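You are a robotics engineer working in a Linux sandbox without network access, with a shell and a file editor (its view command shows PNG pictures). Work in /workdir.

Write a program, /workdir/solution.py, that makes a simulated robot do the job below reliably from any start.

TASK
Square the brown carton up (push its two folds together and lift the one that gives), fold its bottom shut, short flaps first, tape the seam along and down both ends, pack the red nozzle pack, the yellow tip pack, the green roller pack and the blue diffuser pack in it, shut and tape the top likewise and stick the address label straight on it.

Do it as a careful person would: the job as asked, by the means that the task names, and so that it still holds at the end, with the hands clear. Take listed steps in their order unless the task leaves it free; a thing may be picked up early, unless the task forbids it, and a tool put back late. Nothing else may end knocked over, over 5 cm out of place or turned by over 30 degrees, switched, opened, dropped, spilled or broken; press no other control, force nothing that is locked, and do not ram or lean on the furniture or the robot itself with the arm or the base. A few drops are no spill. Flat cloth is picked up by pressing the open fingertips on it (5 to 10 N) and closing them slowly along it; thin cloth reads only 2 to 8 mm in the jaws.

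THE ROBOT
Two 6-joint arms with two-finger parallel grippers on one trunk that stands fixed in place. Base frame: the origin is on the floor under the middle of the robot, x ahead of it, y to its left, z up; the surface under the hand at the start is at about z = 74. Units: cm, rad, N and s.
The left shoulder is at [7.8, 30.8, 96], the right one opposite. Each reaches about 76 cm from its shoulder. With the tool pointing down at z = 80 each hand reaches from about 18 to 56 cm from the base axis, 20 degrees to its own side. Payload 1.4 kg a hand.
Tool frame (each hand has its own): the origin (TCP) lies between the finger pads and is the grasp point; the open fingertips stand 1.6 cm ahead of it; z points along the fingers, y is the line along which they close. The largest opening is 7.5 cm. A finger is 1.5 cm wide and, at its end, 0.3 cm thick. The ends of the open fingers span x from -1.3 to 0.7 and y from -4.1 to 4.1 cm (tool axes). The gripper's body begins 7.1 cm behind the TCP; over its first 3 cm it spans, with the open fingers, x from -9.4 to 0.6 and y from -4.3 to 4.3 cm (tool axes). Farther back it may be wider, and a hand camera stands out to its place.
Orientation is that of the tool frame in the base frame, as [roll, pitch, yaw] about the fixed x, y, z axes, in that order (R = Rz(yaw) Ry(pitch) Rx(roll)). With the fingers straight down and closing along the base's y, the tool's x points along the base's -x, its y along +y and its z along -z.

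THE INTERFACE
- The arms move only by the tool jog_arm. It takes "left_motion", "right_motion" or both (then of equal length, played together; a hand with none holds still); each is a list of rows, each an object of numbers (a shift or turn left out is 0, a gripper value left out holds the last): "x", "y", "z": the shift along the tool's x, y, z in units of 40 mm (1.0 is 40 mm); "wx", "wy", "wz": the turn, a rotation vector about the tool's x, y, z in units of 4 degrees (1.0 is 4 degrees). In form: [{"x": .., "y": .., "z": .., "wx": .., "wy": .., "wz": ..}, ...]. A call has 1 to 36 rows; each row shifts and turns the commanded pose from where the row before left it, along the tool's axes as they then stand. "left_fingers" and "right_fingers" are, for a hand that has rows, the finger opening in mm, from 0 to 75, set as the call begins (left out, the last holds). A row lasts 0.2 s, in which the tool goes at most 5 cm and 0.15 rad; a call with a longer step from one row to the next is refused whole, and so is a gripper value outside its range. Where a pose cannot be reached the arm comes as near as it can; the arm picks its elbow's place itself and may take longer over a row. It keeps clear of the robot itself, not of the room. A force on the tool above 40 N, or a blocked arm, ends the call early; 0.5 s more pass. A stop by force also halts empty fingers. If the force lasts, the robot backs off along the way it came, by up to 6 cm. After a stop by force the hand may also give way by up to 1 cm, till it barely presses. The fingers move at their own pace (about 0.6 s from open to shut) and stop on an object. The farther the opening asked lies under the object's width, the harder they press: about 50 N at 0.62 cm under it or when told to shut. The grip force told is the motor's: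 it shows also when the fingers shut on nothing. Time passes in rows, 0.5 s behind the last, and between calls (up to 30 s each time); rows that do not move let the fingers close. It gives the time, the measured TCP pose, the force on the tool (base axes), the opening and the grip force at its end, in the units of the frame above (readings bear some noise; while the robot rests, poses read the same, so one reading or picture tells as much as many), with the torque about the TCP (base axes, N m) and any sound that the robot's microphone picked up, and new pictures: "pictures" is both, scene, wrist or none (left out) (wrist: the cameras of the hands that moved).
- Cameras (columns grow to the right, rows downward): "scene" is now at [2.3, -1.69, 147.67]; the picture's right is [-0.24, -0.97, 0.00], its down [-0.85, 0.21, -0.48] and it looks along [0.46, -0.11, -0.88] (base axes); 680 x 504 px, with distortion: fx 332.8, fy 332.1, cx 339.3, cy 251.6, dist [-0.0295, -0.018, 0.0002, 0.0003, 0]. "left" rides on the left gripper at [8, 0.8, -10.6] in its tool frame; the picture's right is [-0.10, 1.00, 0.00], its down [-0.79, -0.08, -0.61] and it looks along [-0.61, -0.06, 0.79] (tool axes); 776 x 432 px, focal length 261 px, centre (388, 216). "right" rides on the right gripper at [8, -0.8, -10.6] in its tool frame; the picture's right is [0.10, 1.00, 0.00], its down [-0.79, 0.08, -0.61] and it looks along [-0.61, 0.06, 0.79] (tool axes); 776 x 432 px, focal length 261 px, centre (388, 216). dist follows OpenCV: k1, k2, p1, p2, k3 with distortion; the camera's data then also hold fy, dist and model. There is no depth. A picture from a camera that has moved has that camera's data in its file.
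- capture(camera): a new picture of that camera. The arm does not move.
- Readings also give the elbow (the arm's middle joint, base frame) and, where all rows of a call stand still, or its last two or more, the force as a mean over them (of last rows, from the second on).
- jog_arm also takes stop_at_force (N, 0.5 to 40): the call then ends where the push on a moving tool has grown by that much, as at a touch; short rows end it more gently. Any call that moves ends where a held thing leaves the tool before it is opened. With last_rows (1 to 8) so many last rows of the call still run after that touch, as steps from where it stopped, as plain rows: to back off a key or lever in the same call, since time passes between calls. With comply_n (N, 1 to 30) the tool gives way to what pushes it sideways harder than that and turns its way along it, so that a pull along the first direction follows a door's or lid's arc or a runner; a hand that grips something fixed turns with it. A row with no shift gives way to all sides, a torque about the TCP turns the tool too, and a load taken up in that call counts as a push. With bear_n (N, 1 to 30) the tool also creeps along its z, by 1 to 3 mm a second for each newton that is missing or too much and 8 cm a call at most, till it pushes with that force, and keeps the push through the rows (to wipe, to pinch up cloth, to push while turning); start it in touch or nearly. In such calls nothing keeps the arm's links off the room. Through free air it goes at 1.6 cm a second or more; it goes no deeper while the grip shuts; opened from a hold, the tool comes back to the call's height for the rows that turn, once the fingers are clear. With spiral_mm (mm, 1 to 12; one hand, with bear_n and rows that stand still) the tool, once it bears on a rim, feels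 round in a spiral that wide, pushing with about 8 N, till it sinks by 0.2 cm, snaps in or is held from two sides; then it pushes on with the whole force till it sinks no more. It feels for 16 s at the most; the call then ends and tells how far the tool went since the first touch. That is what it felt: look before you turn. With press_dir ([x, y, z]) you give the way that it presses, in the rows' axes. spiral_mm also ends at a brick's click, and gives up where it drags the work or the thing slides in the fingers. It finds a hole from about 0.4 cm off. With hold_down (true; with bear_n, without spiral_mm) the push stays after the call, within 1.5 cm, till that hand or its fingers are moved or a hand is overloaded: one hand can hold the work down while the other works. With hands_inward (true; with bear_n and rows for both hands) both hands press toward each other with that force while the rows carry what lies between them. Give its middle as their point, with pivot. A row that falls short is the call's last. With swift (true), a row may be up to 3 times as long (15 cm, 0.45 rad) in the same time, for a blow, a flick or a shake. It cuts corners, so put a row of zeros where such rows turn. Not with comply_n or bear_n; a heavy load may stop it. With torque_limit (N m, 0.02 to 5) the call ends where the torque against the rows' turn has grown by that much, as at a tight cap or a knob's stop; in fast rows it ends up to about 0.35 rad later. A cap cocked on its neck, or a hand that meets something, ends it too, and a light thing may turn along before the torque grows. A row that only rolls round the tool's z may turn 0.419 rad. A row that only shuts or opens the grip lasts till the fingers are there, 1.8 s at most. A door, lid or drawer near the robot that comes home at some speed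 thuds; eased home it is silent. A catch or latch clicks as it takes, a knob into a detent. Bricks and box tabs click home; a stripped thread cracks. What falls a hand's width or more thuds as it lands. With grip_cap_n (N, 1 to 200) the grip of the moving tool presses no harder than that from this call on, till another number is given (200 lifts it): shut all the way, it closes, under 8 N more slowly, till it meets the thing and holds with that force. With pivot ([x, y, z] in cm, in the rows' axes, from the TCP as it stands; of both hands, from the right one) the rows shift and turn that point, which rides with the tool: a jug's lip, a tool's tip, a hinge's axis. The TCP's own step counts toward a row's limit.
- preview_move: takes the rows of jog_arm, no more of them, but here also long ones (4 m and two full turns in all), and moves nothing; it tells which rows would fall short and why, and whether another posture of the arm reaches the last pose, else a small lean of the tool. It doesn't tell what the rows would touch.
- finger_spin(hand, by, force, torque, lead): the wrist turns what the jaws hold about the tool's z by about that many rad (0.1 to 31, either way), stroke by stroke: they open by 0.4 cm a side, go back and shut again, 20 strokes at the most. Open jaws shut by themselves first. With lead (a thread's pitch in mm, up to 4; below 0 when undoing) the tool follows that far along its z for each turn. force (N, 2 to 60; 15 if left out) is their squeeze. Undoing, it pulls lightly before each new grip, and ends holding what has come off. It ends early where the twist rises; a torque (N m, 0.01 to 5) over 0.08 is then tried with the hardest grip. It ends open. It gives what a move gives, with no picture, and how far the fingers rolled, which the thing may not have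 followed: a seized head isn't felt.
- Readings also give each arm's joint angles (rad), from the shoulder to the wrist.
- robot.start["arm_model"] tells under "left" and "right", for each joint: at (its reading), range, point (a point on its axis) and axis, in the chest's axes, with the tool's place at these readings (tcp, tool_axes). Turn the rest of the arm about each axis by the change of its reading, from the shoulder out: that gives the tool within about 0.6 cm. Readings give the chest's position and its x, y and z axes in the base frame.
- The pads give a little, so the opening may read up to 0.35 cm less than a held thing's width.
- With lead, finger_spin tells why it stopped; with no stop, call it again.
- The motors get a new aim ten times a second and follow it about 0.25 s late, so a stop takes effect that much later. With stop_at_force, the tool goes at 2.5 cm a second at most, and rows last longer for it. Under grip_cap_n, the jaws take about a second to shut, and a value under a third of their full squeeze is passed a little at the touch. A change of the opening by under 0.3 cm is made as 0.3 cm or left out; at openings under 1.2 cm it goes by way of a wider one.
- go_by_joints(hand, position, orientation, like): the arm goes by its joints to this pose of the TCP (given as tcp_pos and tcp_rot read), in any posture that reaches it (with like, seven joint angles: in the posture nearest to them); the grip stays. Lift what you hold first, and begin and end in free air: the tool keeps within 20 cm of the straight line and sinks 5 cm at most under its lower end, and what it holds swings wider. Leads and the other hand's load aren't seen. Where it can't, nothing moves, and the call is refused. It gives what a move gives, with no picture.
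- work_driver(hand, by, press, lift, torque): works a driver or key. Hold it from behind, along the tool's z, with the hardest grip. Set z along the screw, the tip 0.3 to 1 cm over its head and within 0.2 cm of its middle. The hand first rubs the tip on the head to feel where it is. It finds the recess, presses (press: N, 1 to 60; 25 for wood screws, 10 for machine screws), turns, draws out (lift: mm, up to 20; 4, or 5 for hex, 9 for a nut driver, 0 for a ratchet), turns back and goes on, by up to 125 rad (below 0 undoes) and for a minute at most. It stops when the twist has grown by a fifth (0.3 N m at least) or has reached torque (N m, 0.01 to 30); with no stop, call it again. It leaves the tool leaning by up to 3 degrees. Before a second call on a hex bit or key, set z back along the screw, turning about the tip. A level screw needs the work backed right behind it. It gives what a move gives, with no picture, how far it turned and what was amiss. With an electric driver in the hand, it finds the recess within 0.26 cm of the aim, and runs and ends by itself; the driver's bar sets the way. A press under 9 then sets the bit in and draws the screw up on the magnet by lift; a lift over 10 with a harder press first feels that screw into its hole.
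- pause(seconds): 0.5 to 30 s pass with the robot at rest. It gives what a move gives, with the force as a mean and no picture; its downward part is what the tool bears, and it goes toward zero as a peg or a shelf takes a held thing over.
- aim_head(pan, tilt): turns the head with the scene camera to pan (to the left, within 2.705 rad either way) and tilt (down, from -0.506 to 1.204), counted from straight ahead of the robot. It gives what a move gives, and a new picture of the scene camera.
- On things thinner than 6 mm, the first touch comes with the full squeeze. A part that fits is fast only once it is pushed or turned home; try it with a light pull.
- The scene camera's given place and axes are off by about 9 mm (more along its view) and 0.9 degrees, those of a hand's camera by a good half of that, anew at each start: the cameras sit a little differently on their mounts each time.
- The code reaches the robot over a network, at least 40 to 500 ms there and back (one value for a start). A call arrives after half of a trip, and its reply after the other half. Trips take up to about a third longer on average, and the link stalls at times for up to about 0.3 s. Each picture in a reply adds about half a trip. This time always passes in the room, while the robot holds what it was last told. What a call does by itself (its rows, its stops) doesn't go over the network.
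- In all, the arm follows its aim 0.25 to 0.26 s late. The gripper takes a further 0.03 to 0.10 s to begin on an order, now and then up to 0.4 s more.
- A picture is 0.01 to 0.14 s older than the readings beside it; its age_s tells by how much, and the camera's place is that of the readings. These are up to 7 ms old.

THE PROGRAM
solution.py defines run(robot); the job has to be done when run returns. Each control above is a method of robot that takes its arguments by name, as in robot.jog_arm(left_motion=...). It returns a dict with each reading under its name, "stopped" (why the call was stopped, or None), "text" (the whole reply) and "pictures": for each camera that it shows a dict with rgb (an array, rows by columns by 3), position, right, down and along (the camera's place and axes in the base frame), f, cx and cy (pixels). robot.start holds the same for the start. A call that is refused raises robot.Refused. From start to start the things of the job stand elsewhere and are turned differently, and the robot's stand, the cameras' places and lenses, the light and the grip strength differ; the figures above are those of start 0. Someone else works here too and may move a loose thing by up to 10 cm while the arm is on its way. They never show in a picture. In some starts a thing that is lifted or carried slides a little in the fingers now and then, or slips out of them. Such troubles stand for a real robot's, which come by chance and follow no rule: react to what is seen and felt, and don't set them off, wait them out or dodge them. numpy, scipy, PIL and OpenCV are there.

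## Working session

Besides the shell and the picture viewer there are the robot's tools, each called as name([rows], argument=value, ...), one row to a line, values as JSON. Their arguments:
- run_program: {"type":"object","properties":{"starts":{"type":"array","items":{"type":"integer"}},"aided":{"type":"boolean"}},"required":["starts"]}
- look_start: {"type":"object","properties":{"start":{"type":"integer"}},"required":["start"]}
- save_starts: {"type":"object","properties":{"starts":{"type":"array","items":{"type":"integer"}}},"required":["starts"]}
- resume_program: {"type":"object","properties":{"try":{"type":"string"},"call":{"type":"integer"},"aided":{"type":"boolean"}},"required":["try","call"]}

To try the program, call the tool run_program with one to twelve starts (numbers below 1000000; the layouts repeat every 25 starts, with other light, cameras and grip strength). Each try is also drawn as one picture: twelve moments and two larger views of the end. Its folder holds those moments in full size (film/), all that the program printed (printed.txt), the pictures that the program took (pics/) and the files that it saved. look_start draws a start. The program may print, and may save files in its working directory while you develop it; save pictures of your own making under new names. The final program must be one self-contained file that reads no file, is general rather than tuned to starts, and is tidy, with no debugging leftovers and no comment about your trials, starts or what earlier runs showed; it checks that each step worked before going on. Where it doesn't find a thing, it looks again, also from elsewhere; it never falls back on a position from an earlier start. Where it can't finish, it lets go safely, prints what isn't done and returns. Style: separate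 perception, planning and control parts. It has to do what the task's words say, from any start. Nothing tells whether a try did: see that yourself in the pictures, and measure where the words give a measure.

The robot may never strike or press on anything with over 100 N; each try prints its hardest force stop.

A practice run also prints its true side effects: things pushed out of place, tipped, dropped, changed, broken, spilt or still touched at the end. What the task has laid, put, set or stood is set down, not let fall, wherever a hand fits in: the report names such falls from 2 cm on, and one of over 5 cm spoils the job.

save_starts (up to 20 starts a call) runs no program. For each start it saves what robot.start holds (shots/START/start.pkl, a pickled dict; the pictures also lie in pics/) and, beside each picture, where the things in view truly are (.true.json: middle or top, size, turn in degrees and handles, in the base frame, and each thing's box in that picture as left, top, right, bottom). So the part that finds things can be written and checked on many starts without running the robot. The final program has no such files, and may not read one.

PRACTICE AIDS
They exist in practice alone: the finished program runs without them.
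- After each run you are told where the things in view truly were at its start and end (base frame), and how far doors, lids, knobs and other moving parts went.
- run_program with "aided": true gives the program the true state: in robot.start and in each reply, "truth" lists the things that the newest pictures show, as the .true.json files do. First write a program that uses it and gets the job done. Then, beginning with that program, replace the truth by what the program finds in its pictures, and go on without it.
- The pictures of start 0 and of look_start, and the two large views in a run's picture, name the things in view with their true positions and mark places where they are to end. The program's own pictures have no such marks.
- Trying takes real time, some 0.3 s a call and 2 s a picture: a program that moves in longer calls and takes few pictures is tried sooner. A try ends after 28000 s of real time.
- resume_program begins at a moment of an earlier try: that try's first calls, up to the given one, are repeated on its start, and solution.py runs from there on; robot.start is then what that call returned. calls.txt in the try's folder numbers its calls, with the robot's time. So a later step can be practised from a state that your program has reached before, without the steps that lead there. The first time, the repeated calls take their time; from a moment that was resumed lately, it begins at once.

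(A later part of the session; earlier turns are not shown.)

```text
truly, at the start (base frame, cm): brown carton middle [41.4, -6.8, 74.2], turned -93.0 degrees; red nozzle pack middle [61.3, -0.6, 75.5], turned 33.0 degrees; brown carton inside top [36.9, -6.6, 81.8], turned -93.0 degrees; yellow tip pack middle [41.9, 13.9, 75.4], turned -52.0 degrees; green roller pack middle [30.9, 11.7, 75.6], turned 7.0 degrees; blue diffuser pack middle [47.0, 24.9, 75.5], turned -159.0 degrees; address label middle [59.0, 13.0, 81.5], turned -90.0 degrees; brown carton left bottom flap middle [33.1, -2.9, 74.8], turned to 0.0 degrees (shut 90.0, open 0.0); brown carton front bottom flap middle [32.5, -6.4, 74.2], turned to 0.0 degrees (shut 90.0, open 0.0); brown carton left wall middle [41.6, -3.3, 74.8], turned to 2.0 degrees (shut 90.0, open 0.0); brown carton back bottom flap middle [31.8, -21.4, 75.1], turned to 0.0 degrees (shut 90.0, open 0.0); brown carton back wall middle [40.7, -21.8, 75.1], turned to 178.0 degrees (shut 90.0, open 0.0); brown carton left top flap middle [50.0, -3.7, 74.8], turned to 0.0 degrees (shut 90.0, open 0.0); brown carton front top flap middle [50.3, -7.2, 74.2], turned to 0.0 degrees (shut 90.0, open 0.0); brown carton back top flap middle [49.6, -22.2, 75.1], turned to 0.0 degrees (shut 90.0, open 0.0); label feeder middle [61.6, 13.0, 77.7], turned -90.0 degrees
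truly, at the end (base frame, cm): brown carton middle [42.9, -6.4, 79.2], turned -31.0 degrees; red nozzle pack middle [37.2, -15.1, 76.0], turned -31.0 degrees; yellow tip pack middle [47.6, -13.7, 76.1], turned 151.0 degrees; green roller pack middle [43.5, -19.4, 76.3], turned -31.0 degrees; blue diffuser pack middle [41.0, -9.2, 76.0], turned 148.0 degrees; address label middle [39.2, -13.0, 84.5], turned -122.0 degrees; red tape gun middle [44.5, -53.3, 76.9], turned 10.0 degrees; brown carton back wall middle [35.1, -19.7, 79.2], turned to 91.0 degrees (shut 90.0, open 0.0); brown carton back top flap middle [37.1, -16.4, 84.3], turned to 90.2 degrees (shut 90.0, open 0.0); brown carton right top flap middle [45.3, -17.0, 83.9], turned to 90.0 degrees (shut 90.0, open 0.0); brown carton left top flap middle [32.7, -9.2, 83.4], turned to 97.2 degrees (shut 90.0, open 0.0)
truly, parts that move: brown carton left bottom flap turns from 90 (shut) to 0 (open) degrees: 0 at the start, 0 to 161.2 on the way, 89.8 at the end; brown carton front bottom flap turns from 90 (shut) to 0 (open) degrees: 0 at the start, -0.9 to 90.8 on the way, 90 at the end; brown carton left wall turns from 90 (shut) to 0 (open) degrees: 2 at the start, 2 to 135 on the way, 89 at the end; brown carton back bottom flap turns from 90 (shut) to 0 (open) degrees: 0 at the start, -18.2 to 90.8 on the way, 90 at the end; brown carton back wall turns from 90 (shut) to 0 (open) degrees: 178 at the start, 45 to 178 on the way, 91 at the end; brown carton left top flap turns from 90 (shut) to 0 (open) degrees: 0 at the start, 0 to 160 on the way, 97.2 at the end; brown carton front top flap turns from 90 (shut) to 0 (open) degrees: 0 at the start, -13.1 to 90.4 on the way, 90.3 at the end; brown carton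 back top flap turns from 90 (shut) to 0 (open) degrees: 0 at the start, -20.6 to 90.4 on the way, 90.2 at the end
DONE | 1196 s, 517 calls, 105 pics | ['the red pack has moved @ see_pack_below < take_pack']

start 220: the program ran to its end; ended at 823 s after 358 calls; force stops 0; side effects: none; picture: runs/119_start220/film.png
truly, at the start (base frame, cm): brown carton middle [51.5, -17.5, 74.2], turned -90.0 degrees; red nozzle pack middle [39.9, 13.5, 75.5], turned -89.0 degrees; brown carton inside top [47.0, -17.5, 81.8], turned -90.0 degrees; yellow tip pack middle [57.7, 21.5, 75.4], turned 88.0 degrees; green roller pack middle [46.9, 3.8, 75.6], turned 91.0 degrees; blue diffuser pack middle [49.9, 22.9, 75.5], turned 149.0 degrees; address label middle [69.0, 8.0, 81.5], turned -90.0 degrees; brown carton left bottom flap middle [43.0, -14.0, 74.8], turned to 0.0 degrees (shut 90.0, open 0.0); brown carton front bottom flap middle [42.6, -17.5, 74.2], turned to 0.0 degrees (shut 90.0, open 0.0); brown carton left wall middle [51.5, -14.0, 74.8], turned to 2.0 degrees (shut 90.0, open 0.0); brown carton back bottom flap middle [42.6, -32.5, 75.1], turned to 0.0 degrees (shut 90.0, open 0.0); brown carton back wall middle [51.5, -32.5, 75.1], turned to 178.0 degrees (shut 90.0, open 0.0); brown carton left top flap middle [60.0, -14.0, 74.8], turned to 0.0 degrees (shut 90.0, open 0.0); brown carton front top flap middle [60.4, -17.5, 74.2], turned to 0.0 degrees (shut 90.0, open 0.0); brown carton back top flap middle [60.4, -32.5, 75.1], turned to 0.0 degrees (shut 90.0, open 0.0)
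truly, at the end (base frame, cm): brown carton middle [32.9, -20.1, 79.2], turned -27.0 degrees; red nozzle pack middle [30.7, -22.4, 76.1], turned 154.0 degrees; brown carton inside top [29.4, -26.9, 74.8], turned -27.0 degrees; yellow tip pack middle [38.4, -25.8, 76.1], turned 152.0 degrees; green roller pack middle [35.9, -30.3, 76.3], turned -30.0 degrees; blue diffuser pack middle [46.6, -1.3, 75.5], turned 92.0 degrees; address label middle [69.0, 8.0, 81.5], turned -90.0 degrees; brown carton back top flap middle [26.3, -34.1, 88.1], turned to -1.4 degrees (shut 90.0, open 0.0); brown carton back wall middle [26.3, -34.0, 79.2], turned to 91.5 degrees (shut 90.0, open 0.0); brown carton right top flap middle [39.7, -32.1, 87.7], turned to -1.4 degrees (shut 90.0, open 0.0); brown carton left top flap middle [19.7, -22.1, 87.7], turned to 1.3 degrees (shut 90.0, open 0.0); brown carton back bottom flap middle [28.0, -30.6, 74.2], turned to 90.2 degrees (shut 90.0, open 0.0); brown carton right wall middle [39.6, -32.1, 79.2], turned to 88.5 degrees (shut 90.0, open 0.0); brown carton left wall middle [19.6, -22.0, 79.2], turned to 88.5 degrees (shut 90.0, open 0.0); brown carton right bottom flap middle [36.1, -30.4, 74.6], turned to 89.9 degrees (shut 90.0, open 0.0); brown carton front top flap middle [33.3, -19.3, 88.0], turned to -13.6 degrees (shut 90.0, open 0.0)
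truly, parts that move: brown carton left bottom flap turns from 90 (shut) to 0 (open) degrees: 0 at the start, 0 to 161.4 on the way, 89.9 at the end; brown carton front bottom flap turns from 90 (shut) to 0 (open) degrees: 0 at the start, 0 to 90.7 on the way, 90.3 at the end; brown carton left wall turns from 90 (shut) to 0 (open) degrees: 2 at the start, 2 to 135 on the way, 88.5 at the end; brown carton back bottom flap turns from 90 (shut) to 0 (open) degrees: 0 at the start, -21.4 to 90.7 on the way, 90.2 at the end; brown carton back wall turns from 90 (shut) to 0 (open) degrees: 178 at the start, 45 to 178 on the way, 91.5 at the end; brown carton left top flap turns from 90 (shut) to 0 (open) degrees: 0 at the start, 0 to 1.4 on the way, 1.3 at the end; brown carton front top flap turns from 90 (shut) to 0 (open) degrees: 0 at the start, -14.3 to 3.2 on the way, -13.6 at the end; brown carton back top flap turns from 90 (shut) to 0 (open) degrees: 0 at the start, -3.8 to 5.8 on the way, -1.4 at the end
FAILED folding its top shut: the carton is not seen as it should be | 823 s, 358 calls, 83 pics | ['a move was stopped: stopped in row 15 (left hand): the arm was blocked (hand on something outside); the commanded pose is now the measured one @ send < <genexpr>', 'the carton is not seen as it should be @ see_carton < approach', 'the carton is not seen as it should be @ see_carton < attempt']

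start 224: the program ran to its end; ended at 1323 s after 573 calls; force stops 0; side effects: none; picture: runs/119_start224/film.png
truly, at the start (base frame, cm): brown carton middle [41.0, -13.4, 74.2], turned -65.0 degrees; red nozzle pack middle [44.0, 14.6, 75.5], turned 78.0 degrees; brown carton inside top [37.0, -15.4, 81.8], turned -65.0 degrees; yellow tip pack middle [34.0, 21.4, 75.4], turned 52.0 degrees; green roller pack middle [42.7, 4.8, 75.6], turned 172.0 degrees; blue diffuser pack middle [46.0, 23.8, 75.5], turned -18.0 degrees; address label middle [65.7, 9.4, 81.5], turned -51.0 degrees; brown carton left bottom flap middle [31.8, -13.9, 74.8], turned to 0.0 degrees (shut 90.0, open 0.0); brown carton front bottom flap middle [33.0, -17.3, 74.2], turned to 0.0 degrees (shut 90.0, open 0.0); brown carton left wall middle [39.5, -10.3, 74.8], turned to 2.0 degrees (shut 90.0, open 0.0); brown carton left top flap middle [47.1, -6.6, 74.8], turned to 0.0 degrees (shut 90.0, open 0.0); brown carton front top flap middle [49.0, -9.6, 74.2], turned to 0.0 degrees (shut 90.0, open 0.0); brown carton back bottom flap middle [39.4, -30.8, 75.1], turned to 0.0 degrees (shut 90.0, open 0.0); brown carton back wall middle [47.4, -27.0, 75.1], turned to 178.0 degrees (shut 90.0, open 0.0); brown carton back top flap middle [55.4, -23.2, 75.1], turned to 0.0 degrees (shut 90.0, open 0.0); label feeder middle [67.7, 11.0, 77.7], turned -51.0 degrees
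truly, at the end (base frame, cm): brown carton middle [49.8, -19.9, 79.2], turned -62.0 degrees; red nozzle pack middle [40.4, -24.5, 76.1], turned -60.0 degrees; yellow tip pack middle [50.4, -28.0, 76.1], turned -57.0 degrees; green roller pack middle [44.0, -31.1, 76.3], turned -150.0 degrees; blue diffuser pack middle [46.6, -21.0, 76.0], turned 119.0 degrees; address label middle [42.8, -24.5, 84.5], turned -152.0 degrees; brown carton back wall middle [36.5, -27.6, 79.2], turned to 91.7 degrees (shut 90.0, open 0.0); brown carton back top flap middle [39.9, -25.7, 84.3], turned to 90.2 degrees (shut 90.0, open 0.0); brown carton right top flap middle [46.6, -30.2, 83.9], turned to 89.9 degrees (shut 90.0, open 0.0); brown carton right wall middle [48.5, -33.6, 79.2], turned to 88.3 degrees (shut 90.0, open 0.0); brown carton back bottom flap middle [39.9, -25.7, 74.2], turned to 90.0 degrees (shut 90.0, open 0.0); brown carton right bottom flap middle [46.6, -30.2, 74.5], turned to 89.7 degrees (shut 90.0, open 0.0); brown carton left top flap middle [39.7, -17.2, 83.5], turned to 96.2 degrees (shut 90.0, open 0.0); brown carton front top flap middle [46.5, -21.7, 84.3], turned to 90.2 degrees (shut 90.0, open 0.0); brown carton left wall middle [37.8, -13.9, 79.2], turned to 88.3 degrees (shut 90.0, open 0.0)
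truly, parts that move: brown carton left bottom flap turns from 90 (shut) to 0 (open) degrees: 0 at the start, 0 to 161.2 on the way, 89.7 at the end; brown carton front bottom flap turns from 90 (shut) to 0 (open) degrees: 0 at the start, 0 to 90.5 on the way, 90 at the end; brown carton left wall turns from 90 (shut) to 0 (open) degrees: 2 at the start, 2 to 135 on the way, 88.3 at the end; brown carton left top flap turns from 90 (shut) to 0 (open) degrees: 0 at the start, -1.4 to 158.8 on the way, 96.2 at the end; brown carton front top flap turns from 90 (shut) to 0 (open) degrees: 0 at the start, -12.7 to 90.4 on the way, 90.2 at the end; brown carton back bottom flap turns from 90 (shut) to 0 (open) degrees: 0 at the start, -15.2 to 90.5 on the way, 90 at the end; brown carton back wall turns from 90 (shut) to 0 (open) degrees: 178 at the start, 45 to 178 on the way, 91.7 at the end; brown carton back top flap turns from 90 (shut) to 0 (open) degrees: 0 at the start, -23.1 to 90.3 on the way, 90.2 at the end
DONE | 1322 s, 573 calls, 118 pics | ['a move was stopped: stopped in row 5 (left hand): the arm was blocked; the commanded pose is now the measured one @ send < <genexpr>', 'a move was stopped: stopped in row 11 (right hand): the held thing left the tool; the commanded pose is now the measured one @ send < <genexpr>']

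start 214: the program ran to its end; ended at 1257 s after 551 calls; force stops 0; side effects: none; picture: runs/119_start214/film.png
truly, at the start (base frame, cm): brown carton middle [49.0, -18.9, 74.2], turned -79.0 degrees; red nozzle pack middle [37.3, 15.5, 75.5], turned -151.0 degrees; brown carton inside top [44.6, -19.7, 81.8], turned -79.0 degrees; yellow tip pack middle [47.9, 12.0, 75.4], turned -144.0 degrees; green roller pack middle [66.7, -14.6, 75.6], turned 137.0 degrees; blue diffuser pack middle [35.2, -1.5, 75.5], turned -59.0 degrees; address label middle [65.6, 6.8, 81.5], turned -77.0 degrees; brown carton left bottom flap middle [40.0, -17.0, 74.8], turned to 0.0 degrees (shut 90.0, open 0.0); brown carton front bottom flap middle [40.2, -20.5, 74.2], turned to 0.0 degrees (shut 90.0, open 0.0); brown carton left wall middle [48.3, -15.4, 74.8], turned to 2.0 degrees (shut 90.0, open 0.0); brown carton back bottom flap middle [43.0, -35.2, 75.1], turned to 0.0 degrees (shut 90.0, open 0.0); brown carton left top flap middle [56.7, -13.9, 74.8], turned to 0.0 degrees (shut 90.0, open 0.0); brown carton back wall middle [51.7, -33.6, 75.1], turned to 178.0 degrees (shut 90.0, open 0.0); brown carton front top flap middle [57.7, -17.3, 74.2], turned to 0.0 degrees (shut 90.0, open 0.0); brown carton back top flap middle [60.4, -32.0, 75.1], turned to 0.0 degrees (shut 90.0, open 0.0); label feeder middle [68.2, 7.4, 77.7], turned -77.0 degrees
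truly, at the end (base frame, cm): brown carton middle [48.8, -14.9, 79.2], turned -46.0 degrees; red nozzle pack middle [41.5, -22.0, 76.2], turned 134.0 degrees; yellow tip pack middle [51.8, -22.9, 76.1], turned 138.0 degrees; green roller pack middle [45.9, -27.3, 76.3], turned 135.0 degrees; blue diffuser pack middle [47.1, -17.6, 76.0], turned 133.0 degrees; address label middle [43.9, -20.8, 84.5], turned -135.0 degrees; brown carton back wall middle [38.2, -26.0, 79.2], turned to 92.6 degrees (shut 90.0, open 0.0); brown carton back top flap middle [40.9, -23.4, 84.3], turned to 90.2 degrees (shut 90.0, open 0.0); brown carton right top flap middle [48.5, -25.9, 83.9], turned to 90.0 degrees (shut 90.0, open 0.0); brown carton back bottom flap middle [40.9, -23.4, 74.2], turned to 90.0 degrees (shut 90.0, open 0.0); brown carton left top flap middle [38.5, -15.0, 83.4], turned to 97.2 degrees (shut 90.0, open 0.0); brown carton right wall middle [51.2, -28.5, 79.2], turned to 87.4 degrees (shut 90.0, open 0.0); red tape gun middle [53.2, -60.5, 76.9], turned -11.0 degrees; brown carton front top flap middle [46.0, -17.6, 84.3], turned to 90.3 degrees (shut 90.0, open 0.0); brown carton right bottom flap middle [48.5, -25.9, 74.5], turned to 89.7 degrees (shut 90.0, open 0.0); brown carton left wall middle [35.7, -12.4, 79.2], turned to 87.4 degrees (shut 90.0, open 0.0)
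truly, parts that move: brown carton left bottom flap turns from 90 (shut) to 0 (open) degrees: 0 at the start, 0 to 161.7 on the way, 89.7 at the end; brown carton front bottom flap turns from 90 (shut) to 0 (open) degrees: 0 at the start, 0 to 90.5 on the way, 90 at the end; brown carton left wall turns from 90 (shut) to 0 (open) degrees: 2 at the start, 2 to 135 on the way, 87.4 at the end; brown carton back bottom flap turns from 90 (shut) to 0 (open) degrees: 0 at the start, -15.6 to 90.8 on the way, 90 at the end; brown carton left top flap turns from 90 (shut) to 0 (open) degrees: 0 at the start, 0 to 160.1 on the way, 97.2 at the end; brown carton back wall turns from 90 (shut) to 0 (open) degrees: 178 at the start, 45 to 178 on the way, 92.6 at the end; brown carton front top flap turns from 90 (shut) to 0 (open) degrees: 0 at the start, -12.8 to 90.4 on the way, 90.3 at the end; brown carton back top flap turns from 90 (shut) to 0 (open) degrees: 0 at the start, -24.1 to 90.3 on the way, 90.2 at the end
DONE | 1256 s, 551 calls, 108 pics | ['the blue pack has moved @ see_pack_below < take_pack', 'the gun does not sit right in the hand @ tape < attempt']

start 217: the program ran to its end; ended at 1383 s after 601 calls; force stops 1, the hardest at 40 N; side effects: none; picture: runs/119_start217/film.png
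truly, at the start (base frame, cm): brown carton middle [51.5, -17.5, 74.2], turned -90.0 degrees; red nozzle pack middle [42.6, 23.9, 75.5], turned 118.0 degrees; brown carton inside top [47.0, -17.5, 81.8], turned -90.0 degrees; yellow tip pack middle [62.0, 0.1, 75.4], turned 83.0 degrees; green roller pack middle [53.8, 16.9, 75.6], turned -129.0 degrees; blue diffuser pack middle [68.7, -9.2, 75.5], turned 124.0 degrees; address label middle [69.0, 8.0, 81.5], turned -90.0 degrees; brown carton left bottom flap middle [43.0, -14.0, 74.8], turned to 0.0 degrees (shut 90.0, open 0.0); brown carton front bottom flap middle [42.6, -17.5, 74.2], turned to 0.0 degrees (shut 90.0, open 0.0); brown carton back bottom flap middle [42.6, -32.5, 75.1], turned to 0.0 degrees (shut 90.0, open 0.0); brown carton left wall middle [51.5, -14.0, 74.8], turned to 2.0 degrees (shut 90.0, open 0.0); brown carton back wall middle [51.5, -32.5, 75.1], turned to 178.0 degrees (shut 90.0, open 0.0); brown carton left top flap middle [60.0, -14.0, 74.8], turned to 0.0 degrees (shut 90.0, open 0.0); brown carton front top flap middle [60.4, -17.5, 74.2], turned to 0.0 degrees (shut 90.0, open 0.0); brown carton back top flap middle [60.4, -32.5, 75.1], turned to 0.0 degrees (shut 90.0, open 0.0)
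truly, at the end (base frame, cm): red nozzle pack middle [39.6, -17.4, 76.2], turned 87.0 degrees; yellow tip pack middle [46.2, -25.2, 76.1], turned -94.0 degrees; green roller pack middle [39.0, -24.1, 76.3], turned 176.0 degrees; blue diffuser pack middle [46.4, -17.2, 76.0], turned 91.0 degrees; address label middle [42.6, -18.2, 84.5], turned 176.0 degrees; brown carton right wall middle [41.6, -29.0, 79.2], turned to 88.4 degrees (shut 90.0, open 0.0); brown carton right top flap middle [41.8, -25.2, 83.9], turned to 90.0 degrees (shut 90.0, open 0.0); brown carton back top flap middle [38.6, -17.8, 84.3], turned to 90.1 degrees (shut 90.0, open 0.0); brown carton back wall middle [34.8, -17.5, 79.2], turned to 91.6 degrees (shut 90.0, open 0.0); brown carton right bottom flap middle [41.8, -25.2, 74.5], turned to 89.7 degrees (shut 90.0, open 0.0); red tape gun middle [54.0, -59.0, 76.9], turned 8.0 degrees; brown carton front top flap middle [46.4, -18.0, 84.3], turned to 90.3 degrees (shut 90.0, open 0.0)
truly, parts that move: brown carton left bottom flap turns from 90 (shut) to 0 (open) degrees: 0 at the start, 0 to 161.3 on the way, 89.7 at the end; brown carton front bottom flap turns from 90 (shut) to 0 (open) degrees: 0 at the start, -1.5 to 90.5 on the way, 90 at the end; brown carton back bottom flap turns from 90 (shut) to 0 (open) degrees: 0 at the start, -16 to 90.8 on the way, 90 at the end; brown carton left wall turns from 90 (shut) to 0 (open) degrees: 2 at the start, 2 to 135 on the way, 88.4 at the end; brown carton back wall turns from 90 (shut) to 0 (open) degrees: 178 at the start, 45 to 178 on the way, 91.6 at the end; brown carton left top flap turns from 90 (shut) to 0 (open) degrees: 0 at the start, 0 to 159.6 on the way, 96.8 at the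 end; brown carton front top flap turns from 90 (shut) to 0 (open) degrees: 0 at the start, -13 to 90.4 on the way, 90.3 at the end; brown carton back top flap turns from 90 (shut) to 0 (open) degrees: 0 at the start, -23.2 to 90.3 on the way, 90.1 at the end
DONE | 1382 s, 601 calls, 122 pics | ['a move was stopped: stopped in row 7 (right hand): the force on the tool passed its limit at 40 N (the readings are from after the stop); the commanded pose is now the measured one @ send < <genexpr>', 'the gun does not sit right in the hand @ tape < attempt', 'the gun does not sit right in the hand @ tape < attempt', 'a move was stopped: stopped in row 3 (right hand): the arm was blocked (hand on something outside); the commanded pose is now the measured one @ send < <genexpr>']

start 219: the program ran to its end; ended at 1334 s after 516 calls; force stops 0; side effects: none; picture: runs/119_start219/film.png
truly, at the start (base frame, cm): brown carton middle [43.6, -10.1, 74.2], turned -88.0 degrees; red nozzle pack middle [45.2, 6.9, 75.5], turned -94.0 degrees; brown carton inside top [39.1, -10.3, 81.8], turned -88.0 degrees; yellow tip pack middle [47.6, 27.0, 75.4], turned 78.0 degrees; green roller pack middle [44.8, 17.9, 75.6], turned -47.0 degrees; blue diffuser pack middle [66.9, -4.1, 75.5], turned -14.0 degrees; address label middle [63.7, 25.1, 81.5], turned -81.0 degrees; brown carton front bottom flap middle [34.7, -10.5, 74.2], turned to 0.0 degrees (shut 90.0, open 0.0); brown carton back bottom flap middle [35.3, -25.5, 75.1], turned to 0.0 degrees (shut 90.0, open 0.0); brown carton left bottom flap middle [35.0, -7.0, 74.8], turned to 0.0 degrees (shut 90.0, open 0.0); brown carton back wall middle [44.2, -25.1, 75.1], turned to 178.0 degrees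 (shut 90.0, open 0.0); brown carton left wall middle [43.4, -6.6, 74.8], turned to 2.0 degrees (shut 90.0, open 0.0); brown carton front top flap middle [52.5, -9.8, 74.2], turned to 0.0 degrees (shut 90.0, open 0.0); brown carton back top flap middle [53.1, -24.8, 75.1], turned to 0.0 degrees (shut 90.0, open 0.0); brown carton left top flap middle [51.9, -6.3, 74.8], turned to 0.0 degrees (shut 90.0, open 0.0)
truly, at the end (base frame, cm): red nozzle pack middle [39.9, -11.7, 76.2], turned 87.0 degrees; green roller pack middle [39.2, -18.9, 76.3], turned -2.0 degrees; address label middle [42.3, -12.5, 84.5], turned 178.0 degrees; brown carton right wall middle [42.0, -23.2, 79.2], turned to 88.3 degrees (shut 90.0, open 0.0); brown carton right top flap middle [42.0, -19.4, 83.9], turned to 90.0 degrees (shut 90.0, open 0.0); brown carton back top flap middle [38.6, -12.1, 84.3], turned to 90.1 degrees (shut 90.0, open 0.0); brown carton right bottom flap middle [42.0, -19.4, 74.5], turned to 89.7 degrees (shut 90.0, open 0.0); brown carton back wall middle [34.8, -11.9, 79.2], turned to 91.7 degrees (shut 90.0, open 0.0)
truly, parts that move: brown carton front bottom flap turns from 90 (shut) to 0 (open) degrees: 0 at the start, 0 to 90.6 on the way, 90 at the end; brown carton back bottom flap turns from 90 (shut) to 0 (open) degrees: 0 at the start, -16.2 to 90.8 on the way, 90 at the end; brown carton left bottom flap turns from 90 (shut) to 0 (open) degrees: 0 at the start, 0 to 161.6 on the way, 89.7 at the end; brown carton back wall turns from 90 (shut) to 0 (open) degrees: 178 at the start, 45 to 178 on the way, 91.7 at the end; brown carton left wall turns from 90 (shut) to 0 (open) degrees: 2 at the start, 2 to 135 on the way, 88.3 at the end; brown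 carton front top flap turns from 90 (shut) to 0 (open) degrees: 0 at the start, -14.6 to 90.4 on the way, 90.3 at the end; brown carton back top flap turns from 90 (shut) to 0 (open) degrees: 0 at the start, -22.1 to 90.4 on the way, 90.1 at the end; brown carton left top flap turns from 90 (shut) to 0 (open) degrees: 0 at the start, 0 to 158.3 on the way, 96.1 at the end
DONE | 1333 s, 516 calls, 104 pics | []
```

```bash
cd /workdir; f=runs/119_start220/trace.txt; n=$(grep -n "STEP 9" $f | cut -d: -f1); sed -n "$n,\$p" $f | cut -c1-260
```

```text
=== STEP 9 packing the green pack at call 320
--- attempt pack at call 320
#321 733 move<travel<take_pack<pack L[50.4 32.4 81.6] F[-6 0 1] g0.0
#322 734 move<settle<take_pack<pack L[50.4 32.4 81.4] F[-2 0 0] g7.5
#323 734 shot<hand<see_pack_below<take_pack PIC
    find_pack_below green [50.9 32.7  2. ] misfit 0.06 seen 0.89
#324 736 move<take_pack<pack L[50.1 32.5 76.2] F[1 0 1] g7.5
#325 739 move<grip<take_pack<pack L[50.1 32.5 76.2] F[2 0 0] g4.6
#326 740 move<take_pack<pack L[49.3 32.6 80.3] F[-2 -1 -1] g4.6 | green=[50.1 32.2 79.6],0,t2
#327 747 move<travel<lower_pack<pack L[42.5 -7.3 95.4] F[2 -4 -1] g4.6 | green=[42.3 -8.8 94.2],-91,t6
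#328 748 move<settle<lower_pack<pack L[42.4 -7.9 95.8] F[-6 6 -4] g4.6 | green=[42.3 -9.2 94.7],-91,t6
#329 751 move<lower_pack<pack L[39.8 -8. 80.1] F[-2 1 -1] g4.6 | green=[39.6 -9. 78.9],-90,t7
#330 753 move<lower_pack<pack L[39.8 -8.9 77.7] F[-5 4 2] g4.6 | green=[39.6 -10. 76.5],-91,t6
#331 755 move<grip<let_go<lower_pack L[39.8 -8.9 77.6] F[0 0 1] g5.5 | C=[50. -2.4 79.2],-90,t90 | green=[39.4 -10. 76.3],-91,t0
#332 758 move<lower_pack<pack L[42.8 -7.7 95.5] F[-1 1 0] g5.5
=== STEP 10 packing the blue pack at call 332
--- attempt pack at call 332
#333 763 move<travel<take_pack<pack L[62. 34.8 81.5] F[-8 -1 0] g0.0
#334 764 move<settle<take_pack<pack L[62.4 34.7 81.2] F[-6 0 0] g7.5
#335 764 shot<hand<see_pack_below<take_pack PIC
    find_pack_below blue [61.6 35.1  0.2] misfit 0.03 seen 0.94
#336 766 move<take_pack<pack L[64.1 35.2 77.3] F[4 0 2] g7.5
#337 767 move<take_pack<pack L[63.6 35.1 75.7] F[-4 0 2] g7.5
#338 771 move<grip<take_pack<pack L[63.6 35.2 75.4] F[-7 0 0] g3.5 | blue=[60.5 34.7 75.5],180,t0
#339 773 move<take_pack<pack L[63.2 35.1 79.2] F[6 0 -2] g3.5 | blue=[59.5 34.7 79.7],180,t0
#340 780 move<travel<lower_pack<pack L[42.3 -7.5 95.6] F[-1 1 -1] g3.5 | C=[41.7 -6.4 79.2],-69,t90 | red=[31.9 -9.8 76.1],112,t3 | green=[34.4 -17.3 76.3],-70,t0 | blue=[42. -6.3 94.9],89,t11
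#341 780 move<settle<lower_pack<pack L[42.5 -7.9 96.2] F[-3 2 -1] g3.5 | blue=[42.3 -6.7 95.5],89,t12
#342 784 move<lower_pack<pack L[48.1 -5.1 83.5] F[-2 4 5] g3.5 | C=[39.2 -8.9 76.8],-46,t32 | red=[35.6 -11.1 77.6],131,t59 | green=[40.1 -18.4 81. ],-46,t58 | blue=[47.6 -4. 84.4],101,t36 | fT=-10 | bT=-4
#343 787 move<lower_pack<pack L[47.5 -3.6 76.2] F[0 3 2] g3.7 | C=[35.4 -14.9 74.9],-30,t9 | red=[32.8 -17.5 77.3],147,t81 | green=[39.9 -22. 81.1],-30,t81 | blue=[47.3 -2.4 77.5],98,t36 | fT=-14 | bT=2
#344 788 move<grip<let_go<lower_pack L[47.5 -3.7 76.3] F[2 1 6] g4.5 | blue=[47.3 -1.5 75.5],99,t0
#345 792 move<lower_pack<pack L[42.6 -7.6 95.4] F[1 -3 0] g4.5 | C=[32.9 -20.1 79.2],-27,t90 | red=[30.7 -22.4 76.1],154,t3 | green=[35.9 -30.3 76.3],-30,t0 | blue=[46.6 -1.3 75.5],92,t0
=== STEP 11 folding its top shut at call 345
--- attempt fold_short_flaps at call 345
#346 800 move<travel<approach<spread_long_flaps L[37.9 2.5 96.5] F[2 -1 1] g0.0 R[46.5 -7.4 96.8] F[3 1 2] g0.0
#347 800 picture<scene<find<see_carton PIC | yellow=[38.4 -25.8 76.1],152,t0
    find_carton  [52.6  5.1 -3.7 87.2 84.2 50.  46.3] misfit 0.00 seen 0.00
#348 802 picture<scene<find<see_carton PIC
    find_carton  [52.2  6.9 -1.8 99.  90.4 48.5 57.8] misfit 0.00 seen 0.00
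#349 804 picture<scene<find<see_carton PIC
    find_carton  [52.7  3.5 -4.6 88.6 91.8 55.9 56.4] misfit 0.00 seen 0.00
TROUBLE the carton is not seen as it should be @ see_carton < approach
#350 805 move<free_hands<fold L[37.9 2.5 96.3] F[0 0 0] g0.0 R[46.6 -7.6 96.9] F[1 1 0] g0.0
#351 813 move<travel<park<free_hands L[22. 49.4 97.5] F[-2 -3 -2] g0.0 R[20.1 -49.9 97.9] F[0 -1 1] g0.0
#352 814 move<travel<park<free_hands L[19.8 50.1 97.7] F[2 2 1] g0.0 R[20.1 -49.9 97.9] F[1 0 0] g0.0
#353 815 picture<scene<find<see_things PIC
    find_gun  [ 53.9 -59.2  22.6] misfit 0.02 seen 0.96
    find_label  [68.9  8.  -0.1] misfit 0.01 seen 0.99
#354 815 picture<scene<find<see_carton PIC
    find_carton  [80.5 -1.8  1.2 91.6 89.6 53.4 53.3] misfit 1.00 seen 0.00
#355 818 picture<scene<find<see_carton PIC
    find_carton  [ 32.5 -29.6 -24.8  89.6  88.3  51.8  50.4] misfit 0.00 seen 0.00
#356 820 picture<scene<find<see_carton PIC
    find_carton  [81.1 11.3 21.2 89.6 89.6 52.9 53.1] misfit 1.00 seen 0.00
TROUBLE the carton is not seen as it should be @ see_carton < attempt
#357 822 move<free_hands L[19.7 50.2 97.5] F[1 0 0] g0.0 R[20.2 -49.8 97.7] F[1 -2 1] g0.0
#358 823 move<travel<park<free_hands L[19.8 50.1 97.7] F[0 2 1] g0.0 R[19.9 -49.9 97.8] F[0 -1 -1] g0.0
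FAILED folding its top shut: the carton is not seen as it should be
```

```bash
cd /workdir && f=runs/119_start222/trace.txt; n=$(grep -n "STEP 7" $f | cut -d: -f1); sed -n "$n,$((n+48))p" $f | cut -c1-260; grep -n "def plan_pick" -B30 -A25 src/c_poses.py
```

```text
=== STEP 7 packing the red pack at call 289
--- attempt pack at call 289
#290 712 move<travel<take_pack<pack L[46. 34.6 83.2] F[-4 -1 0] g0.0 R[20. -50. 97.7] F[2 -3 3] g0.0
#291 714 move<travel<take_pack<pack L[46. 35.1 81.5] F[-4 0 0] g0.0 R[20. -50. 97.7] F[0 -1 0] g0.0
#292 715 move<settle<take_pack<pack L[46.1 35.2 81.5] F[0 -1 0] g7.5
#293 715 shot<hand<see_pack_below<take_pack PIC
    find_pack_below red [ 46.1  37.6 -90.3] misfit 0.04 seen 0.94
#294 717 move<take_pack<pack L[46. 35.1 76.5] F[-1 -1 1] g7.5
#295 720 move<grip<take_pack<pack L[45.9 35.1 76.2] F[0 0 0] g5.4
#296 721 move<take_pack<pack L[45.6 35.1 80.6] F[-2 -1 -4] g5.4 | red=[45.6 37.5 79.9],-91,t1
#297 725 move<travel<lower_pack<pack L[47.9 8.3 102.7] F[2 -1 1] g1.8 STOPPED stopped in row 12 (left hand): the held thing left the tool; the commanded pose is now the measured one HEARD thud | red=[54.1 12.4 75.5],-89,t0
#298 726 anchor<move<travel<lower_pack
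TROUBLE a move was stopped: stopped in row 12 (left hand): the held thing left the tool; the commanded pose is now the measured one @ send < <genexpr>
#299 727 move<free_hands L[47.9 8.3 102.7] F[0 0 -1] g0.0 R[20. -50.1 97.6] F[0 0 1] g0.0
#300 735 move<travel<park<free_hands L[20.1 50.1 98.1] F[4 2 1] g0.0 R[20. -50. 97.6] F[1 1 0] g0.0
#301 735 picture<scene<find<see_things PIC
    find_gun  [ 47.1 -45.   34. ] misfit 0.02 seen 0.95
    find_label  [ 65.6  14.8 -22.9] misfit 0.01 seen 0.99
#302 735 picture<scene<find<see_things PIC
    find_pack red (54.2,12.9,98)(8.0, 5.4, 3.0) misfit 0.19 seen 0.74
    find_pack yellow (56.1,37.2,1)(6.2, 4.2, 2.8) misfit 0.01 seen 0.91
    find_pack green (36.1,24.4,-0)(4.6, 4.6, 3.2) misfit 0.02 seen 0.88
    find_pack blue (34.8,35.4,157)(7.2, 3.6, 3.0) misfit 0.04 seen 0.86
#303 738 picture<scene<find<see_things PIC
    find_pack red (54.9,14.3,13)(8.0, 5.4, 3.0) misfit 0.33 seen 0.61
#304 740 picture<scene<find<see_things PIC
    find_pack red (54.1,12.8,94)(8.0, 5.4, 3.0) misfit 0.13 seen 0.80
#305 742 picture<scene<find<see_carton PIC
    find_carton  [42.2 -3.2  0.8 -0.9  1.8  2.1 -1.3] misfit 0.01 seen 0.98
TROUBLE the red pack cannot be taken @ pack < attempt
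#306 744 move<free_hands L[20.1 50.1 98.2] F[1 -1 -3] g0.0 R[20. -50. 97.5] F[0 1 -1] g0.0
#307 744 move<travel<park<free_hands L[20. 50.1 98.2] F[0 1 1] g0.0 R[19.9 -50. 97.6] F[0 -1 0] g0.0
#308 744 picture<scene<find<see_things PIC
    find_gun  [ 47.  -45.   34.1] misfit 0.02 seen 0.95
    find_label  [ 65.6  14.8 -22.8] misfit 0.01 seen 0.99
#309 744 picture<scene<find<see_things PIC
    find_pack red (54.2,12.9,99)(8.0, 5.4, 3.0) misfit 0.20 seen 0.74
    find_pack yellow (56.1,37.2,1)(6.2, 4.2, 2.8) misfit 0.01 seen 0.90
    find_pack green (36.2,24.4,-0)(4.6, 4.6, 3.2) misfit 0.03 seen 0.88
    find_pack blue (34.8,35.4,158)(7.2, 3.6, 3.0) misfit 0.04 seen 0.87
#310 747 picture<scene<find<see_things PIC
    find_pack red (54.9,14.3,12)(8.0, 5.4, 3.0) misfit 0.33 seen 0.61
#311 749 picture<scene<find<see_things PIC
    find_pack red (54.1,12.7,92)(8.0, 5.4, 3.0) misfit 0.12 seen 0.80
#312 751 picture<scene<find<see_carton PIC
    find_carton  [42.2 -3.2  0.6 -0.9  1.8  2.5 -0.6] misfit 0.01 seen 0.98
TROUBLE the red pack cannot be taken @ pack < attempt
#313 752 move<free_hands L[20. 50. 98.2] F[0 0 0] g0.0 R[20. -49.9 97.5] F[2 -2 1] g0.0
#314 754 move<travel<park<free_hands L[20.1 50. 98.1] F[0 1 1] g0.0 R[19.9 -50. 97.7] F[0 0 -1] g0.0
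329-
330-# --- The packs ---
331-
332-# Where a pack goes in the box: the hand's place across and along, its lean and pitch, and how far off its middle the pack is held.
333-Slot = namedtuple("Slot", "across along lean pitch overhang")
334-SLOTS = {"red": Slot(-2.7, -1.8, -7, 12, 2.4), "yellow": Slot(3.6, -6.0, 12, 34, -1.2),
335-         "green": Slot(-2.9, -6.2, -7, 34, -0.6), "blue": Slot(4.0, -1.8, 12, 12, 2.0)}
336-GRIP_HEIGHT, BOX_FLOOR, HOVER = 2.4, 0.7, 5.0
337-
338-# How a pack is taken: the hand's azimuth as seen from the pack, its pitch, how far off its middle the pack is held, and
339-# by how much the jaws turn the pack as they shut.
340-Pick = namedtuple("Pick", "azimuth pitch overhang skew", defaults=[0])
341-
342-
343-def pick_pose(pack, pick, height=0.0):
344-    way = pack.R @ rot_z(pick.azimuth + pick.skew)
345-    return Pose(pack.p + way @ vec(pick.overhang, 0, GRIP_HEIGHT + height), way @ pointing(pick.pitch))
346-
347-
348-def picks_of(pack, overhang, skews=(0,)):
349-    length, width, _ = pack.size
350-    overhang = float(np.clip(overhang, 1.5 - length / 2, length / 2 - 1.5))
351-    return [Pick(azimuth, pitch, overhang, skew) for azimuth in range(0, 360, 90 if length < 5.5 else 180)
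352-            for pitch in (6, 12, 20, 27, 34, 40, 45) for skew in skews if (width + 2 * sin(abs(skew))) / cos(skew) < 6.5]
353-
354-
355-def pick_fitness(side, pack, pick, blocks):
356-    return fitness(side, [pick_pose(pack, pick), pick_pose(pack, pick, HOVER)], hand_balls(side, FULL_OPENING), blocks)
357-
358-
359:def plan_pick(name, pack, blocks, least=0.0):
360-    """How the left hand takes a pack so that it will lie level in its slot, or None."""
361-    slot = SLOTS[name]
362-    picks = [pick for pick in picks_of(pack, slot.overhang) if abs(pick.pitch - slot.pitch) <= 22]
363-    return best_of(picks, lambda pick: pick_fitness("left", pack, pick, blocks) - least, lambda pick: 0.006 * abs(pick.pitch - slot.pitch))
364-
365-
366-def plan_set_aside(side, name, pack, blocks, needed, table, standing, margin):
367-    """A pick and a free place for a pack, outside the needed room, from which the left hand can pack it later; or None."""
368-    def rate(option):
369-        pick, place = option
370-        solid, straight = pack_block(place), pick._replace(skew=0)
371-        if not within(table, corners(solid), margin) or reach_margin(side, pick_pose(place, straight)) < 0.02:
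372-            return -1.0
373-        room = min(gap_between(solid, needed) + 2.8 - margin, gap_between(solid, blocks) - margin)
374-        if room < 0 or not plan_pick(name, place, [*blocks, *standing], 0.04):
375-            return -1.0
376-        return min(0.08 + room / 25, usable[pick], pick_fitness(side, place, straight, blocks))
377-
378-    usable = {pick: pick_fitness(side, pack, pick, blocks) - 0.02 for pick in picks_of(pack, 0.0, (0, 14, -14, 27, -27, 38, -38))}
379-    picks = sorted((pick for pick in usable if usable[pick] > 0), key=lambda pick: 0.002 * abs(pick.pitch - 25) + 0.005 * abs(pick.skew) - usable[pick])
380-    options = [(pick, Pack(*on_table(x, y, azimuth - pick.azimuth), pack.size)) for pick in picks[:3] for azimuth in (-90, -45, 0, 45)
381-               for x in np.arange(26.0, 66.0, 2.5) for y in np.arange(-10.0, 45.0, 2.5)]
382-    return best_of(options, rate, lambda option: 0.0012 * norm(option[1].p - vec(42, 38, TABLE)) + 0.003 * abs(option[0].skew))
383-
384-
```

```bash
cd /workdir && for s in 215 224; do f=runs/119_start$s/trace.txt; n=$(grep -n "TROUBLE.*held thing" $f | cut -d: -f1); echo "== $s"; sed -n "$((n-8)),$((n+14))p" $f | grep -v "find_pack\|find_label" | cut -c1-250; done
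```

```text
== 215
#224 503 move<go<tape_second_end<tape R[24.6 -6.1 104.8] F[-8 -1 -6] g2.2 HEARD snap | gun=[27.5 -7.9 100.6],-16,t92
#225 505 move<go<tape_second_end<tape R[20.9 -5.1 104.8] F[0 2 -2] g2.2 | gun=[23.8 -7.2 100.4],-17,t90
#226 508 move<lift_left_hand<tape L[47.5 -10.7 96.4] F[0 0 0] g0.0
#227 516 move<travel<park<tape L[20.3 50.2 97.8] F[2 3 2] g0.0
#228 524 move<travel<put_gun<tape R[47.2 -29. 115.3] F[-4 2 -8] g2.2 | gun=[43.4 -25.4 112. ],120,t73
#229 530 move<travel<put_gun<tape R[50.4 -63.8 84.5] F[5 -6 -4] g2.2 | gun=[54.4 -59.5 84.8],25,t0
#230 531 move<put_gun<tape R[51.7 -64.4 81.9] F[0 0 2] g0.0 STOPPED stopped in row 4 (right hand): the held thing left the tool; the commanded pose is now the measured one | gun=[53.2 -62.1 76.9],18,t0
#231 532 anchor<move<put_gun<tape
TROUBLE a move was stopped: stopped in row 4 (right hand): the held thing left the tool; the commanded pose is now the measured one @ send < <genexpr>
#232 532 move<free_hands L[20.6 50.2 97.6] F[-1 0 0] g0.0 R[51.6 -64.3 81.7] F[2 -2 0] g0.0
#233 536 move<travel<park<free_hands L[20.4 50.2 97.7] F[0 1 0] g0.0 R[20.2 -50. 98. ] F[3 -4 2] g0.0
#234 536 picture<scene<find<see_things PIC
    find_gun  [ 53.4 -61.9  17.8] misfit 0.03 seen 0.96
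#235 538 picture<scene<find<see_things PIC
#236 540 picture<scene<find<see_things PIC
#237 541 picture<scene<find<see_things PIC
== 224
#427 1022 picture<scene<reach_for_gun<take_gun PIC
#428 1024 move<take_gun<tape R[53.9 -49.2 76.2] F[1 0 1] g6.0
#429 1026 move<grip<take_gun<tape R[53.9 -49.1 76. ] F[-1 0 1] g2.2
#430 1028 move<take_gun<tape R[54. -49. 83.9] F[0 0 -4] g2.2 | gun=[57.1 -44. 84.6],39,t0
#431 1028 picture<scene<find<see_carton PIC
    find_carton  [ 42.5 -11.4  62.   90.6  90.5  56.2  54.1] misfit 0.02 seen 0.95
#432 1032 move<travel<tape R[61.7 -43.8 95. ] F[0 0 0] g0.0 STOPPED stopped in row 11 (right hand): the held thing left the tool; the commanded pose is now the measured one | gun=[66.3 -48.6 76.9],63,t0
#433 1033 anchor<move<travel<tape
TROUBLE a move was stopped: stopped in row 11 (right hand): the held thing left the tool; the commanded pose is now the measured one @ send < <genexpr>
#434 1034 move<free_hands L[20.1 50.1 98.3] F[-1 -1 -2] g0.0 R[61.7 -43.8 95. ] F[0 1 0] g0.0
#435 1037 move<travel<park<free_hands L[20.1 50.2 98.2] F[0 1 0] g0.0 R[20.1 -49.9 98. ] F[1 -3 2] g0.0
#436 1037 picture<scene<find<see_things PIC
    find_gun  [ 66.2 -48.6  62.4] misfit 0.06 seen 0.96
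#437 1037 picture<scene<find<see_carton PIC
    find_carton  [ 42.5 -11.4  61.4  91.1  89.9  56.2  55.8] misfit 0.02 seen 0.95
#438 1042 move<travel<reach_for_gun<tow_gun R[60.6 -61.6 82.1] F[-6 6 1] g0.0
#439 1044 move<settle<reach_for_gun<tow_gun R[60.7 -60.9 81.1] F[1 0 0] g6.0
#440 1044 move<settle<reach_for_gun<tow_gun R[60.9 -61.3 82.4] F[-2 4 -1] g6.0
#441 1045 move<settle<reach_for_gun<tow_gun R[60.7 -61.2 81.8] F[-5 4 0] g6.0
#442 1045 picture<scene<reach_for_gun<tow_gun PIC
#443 1047 move<tow_gun<take_gun<tape R[60.8 -61.3 77.3] F[0 -1 0] g6.0
#444 1049 move<grip<tow_gun<take_gun R[61.1 -61.2 77.8] F[-2 1 1] g2.2 | gun=[72.1 -51.4 77.4],34,t11
```

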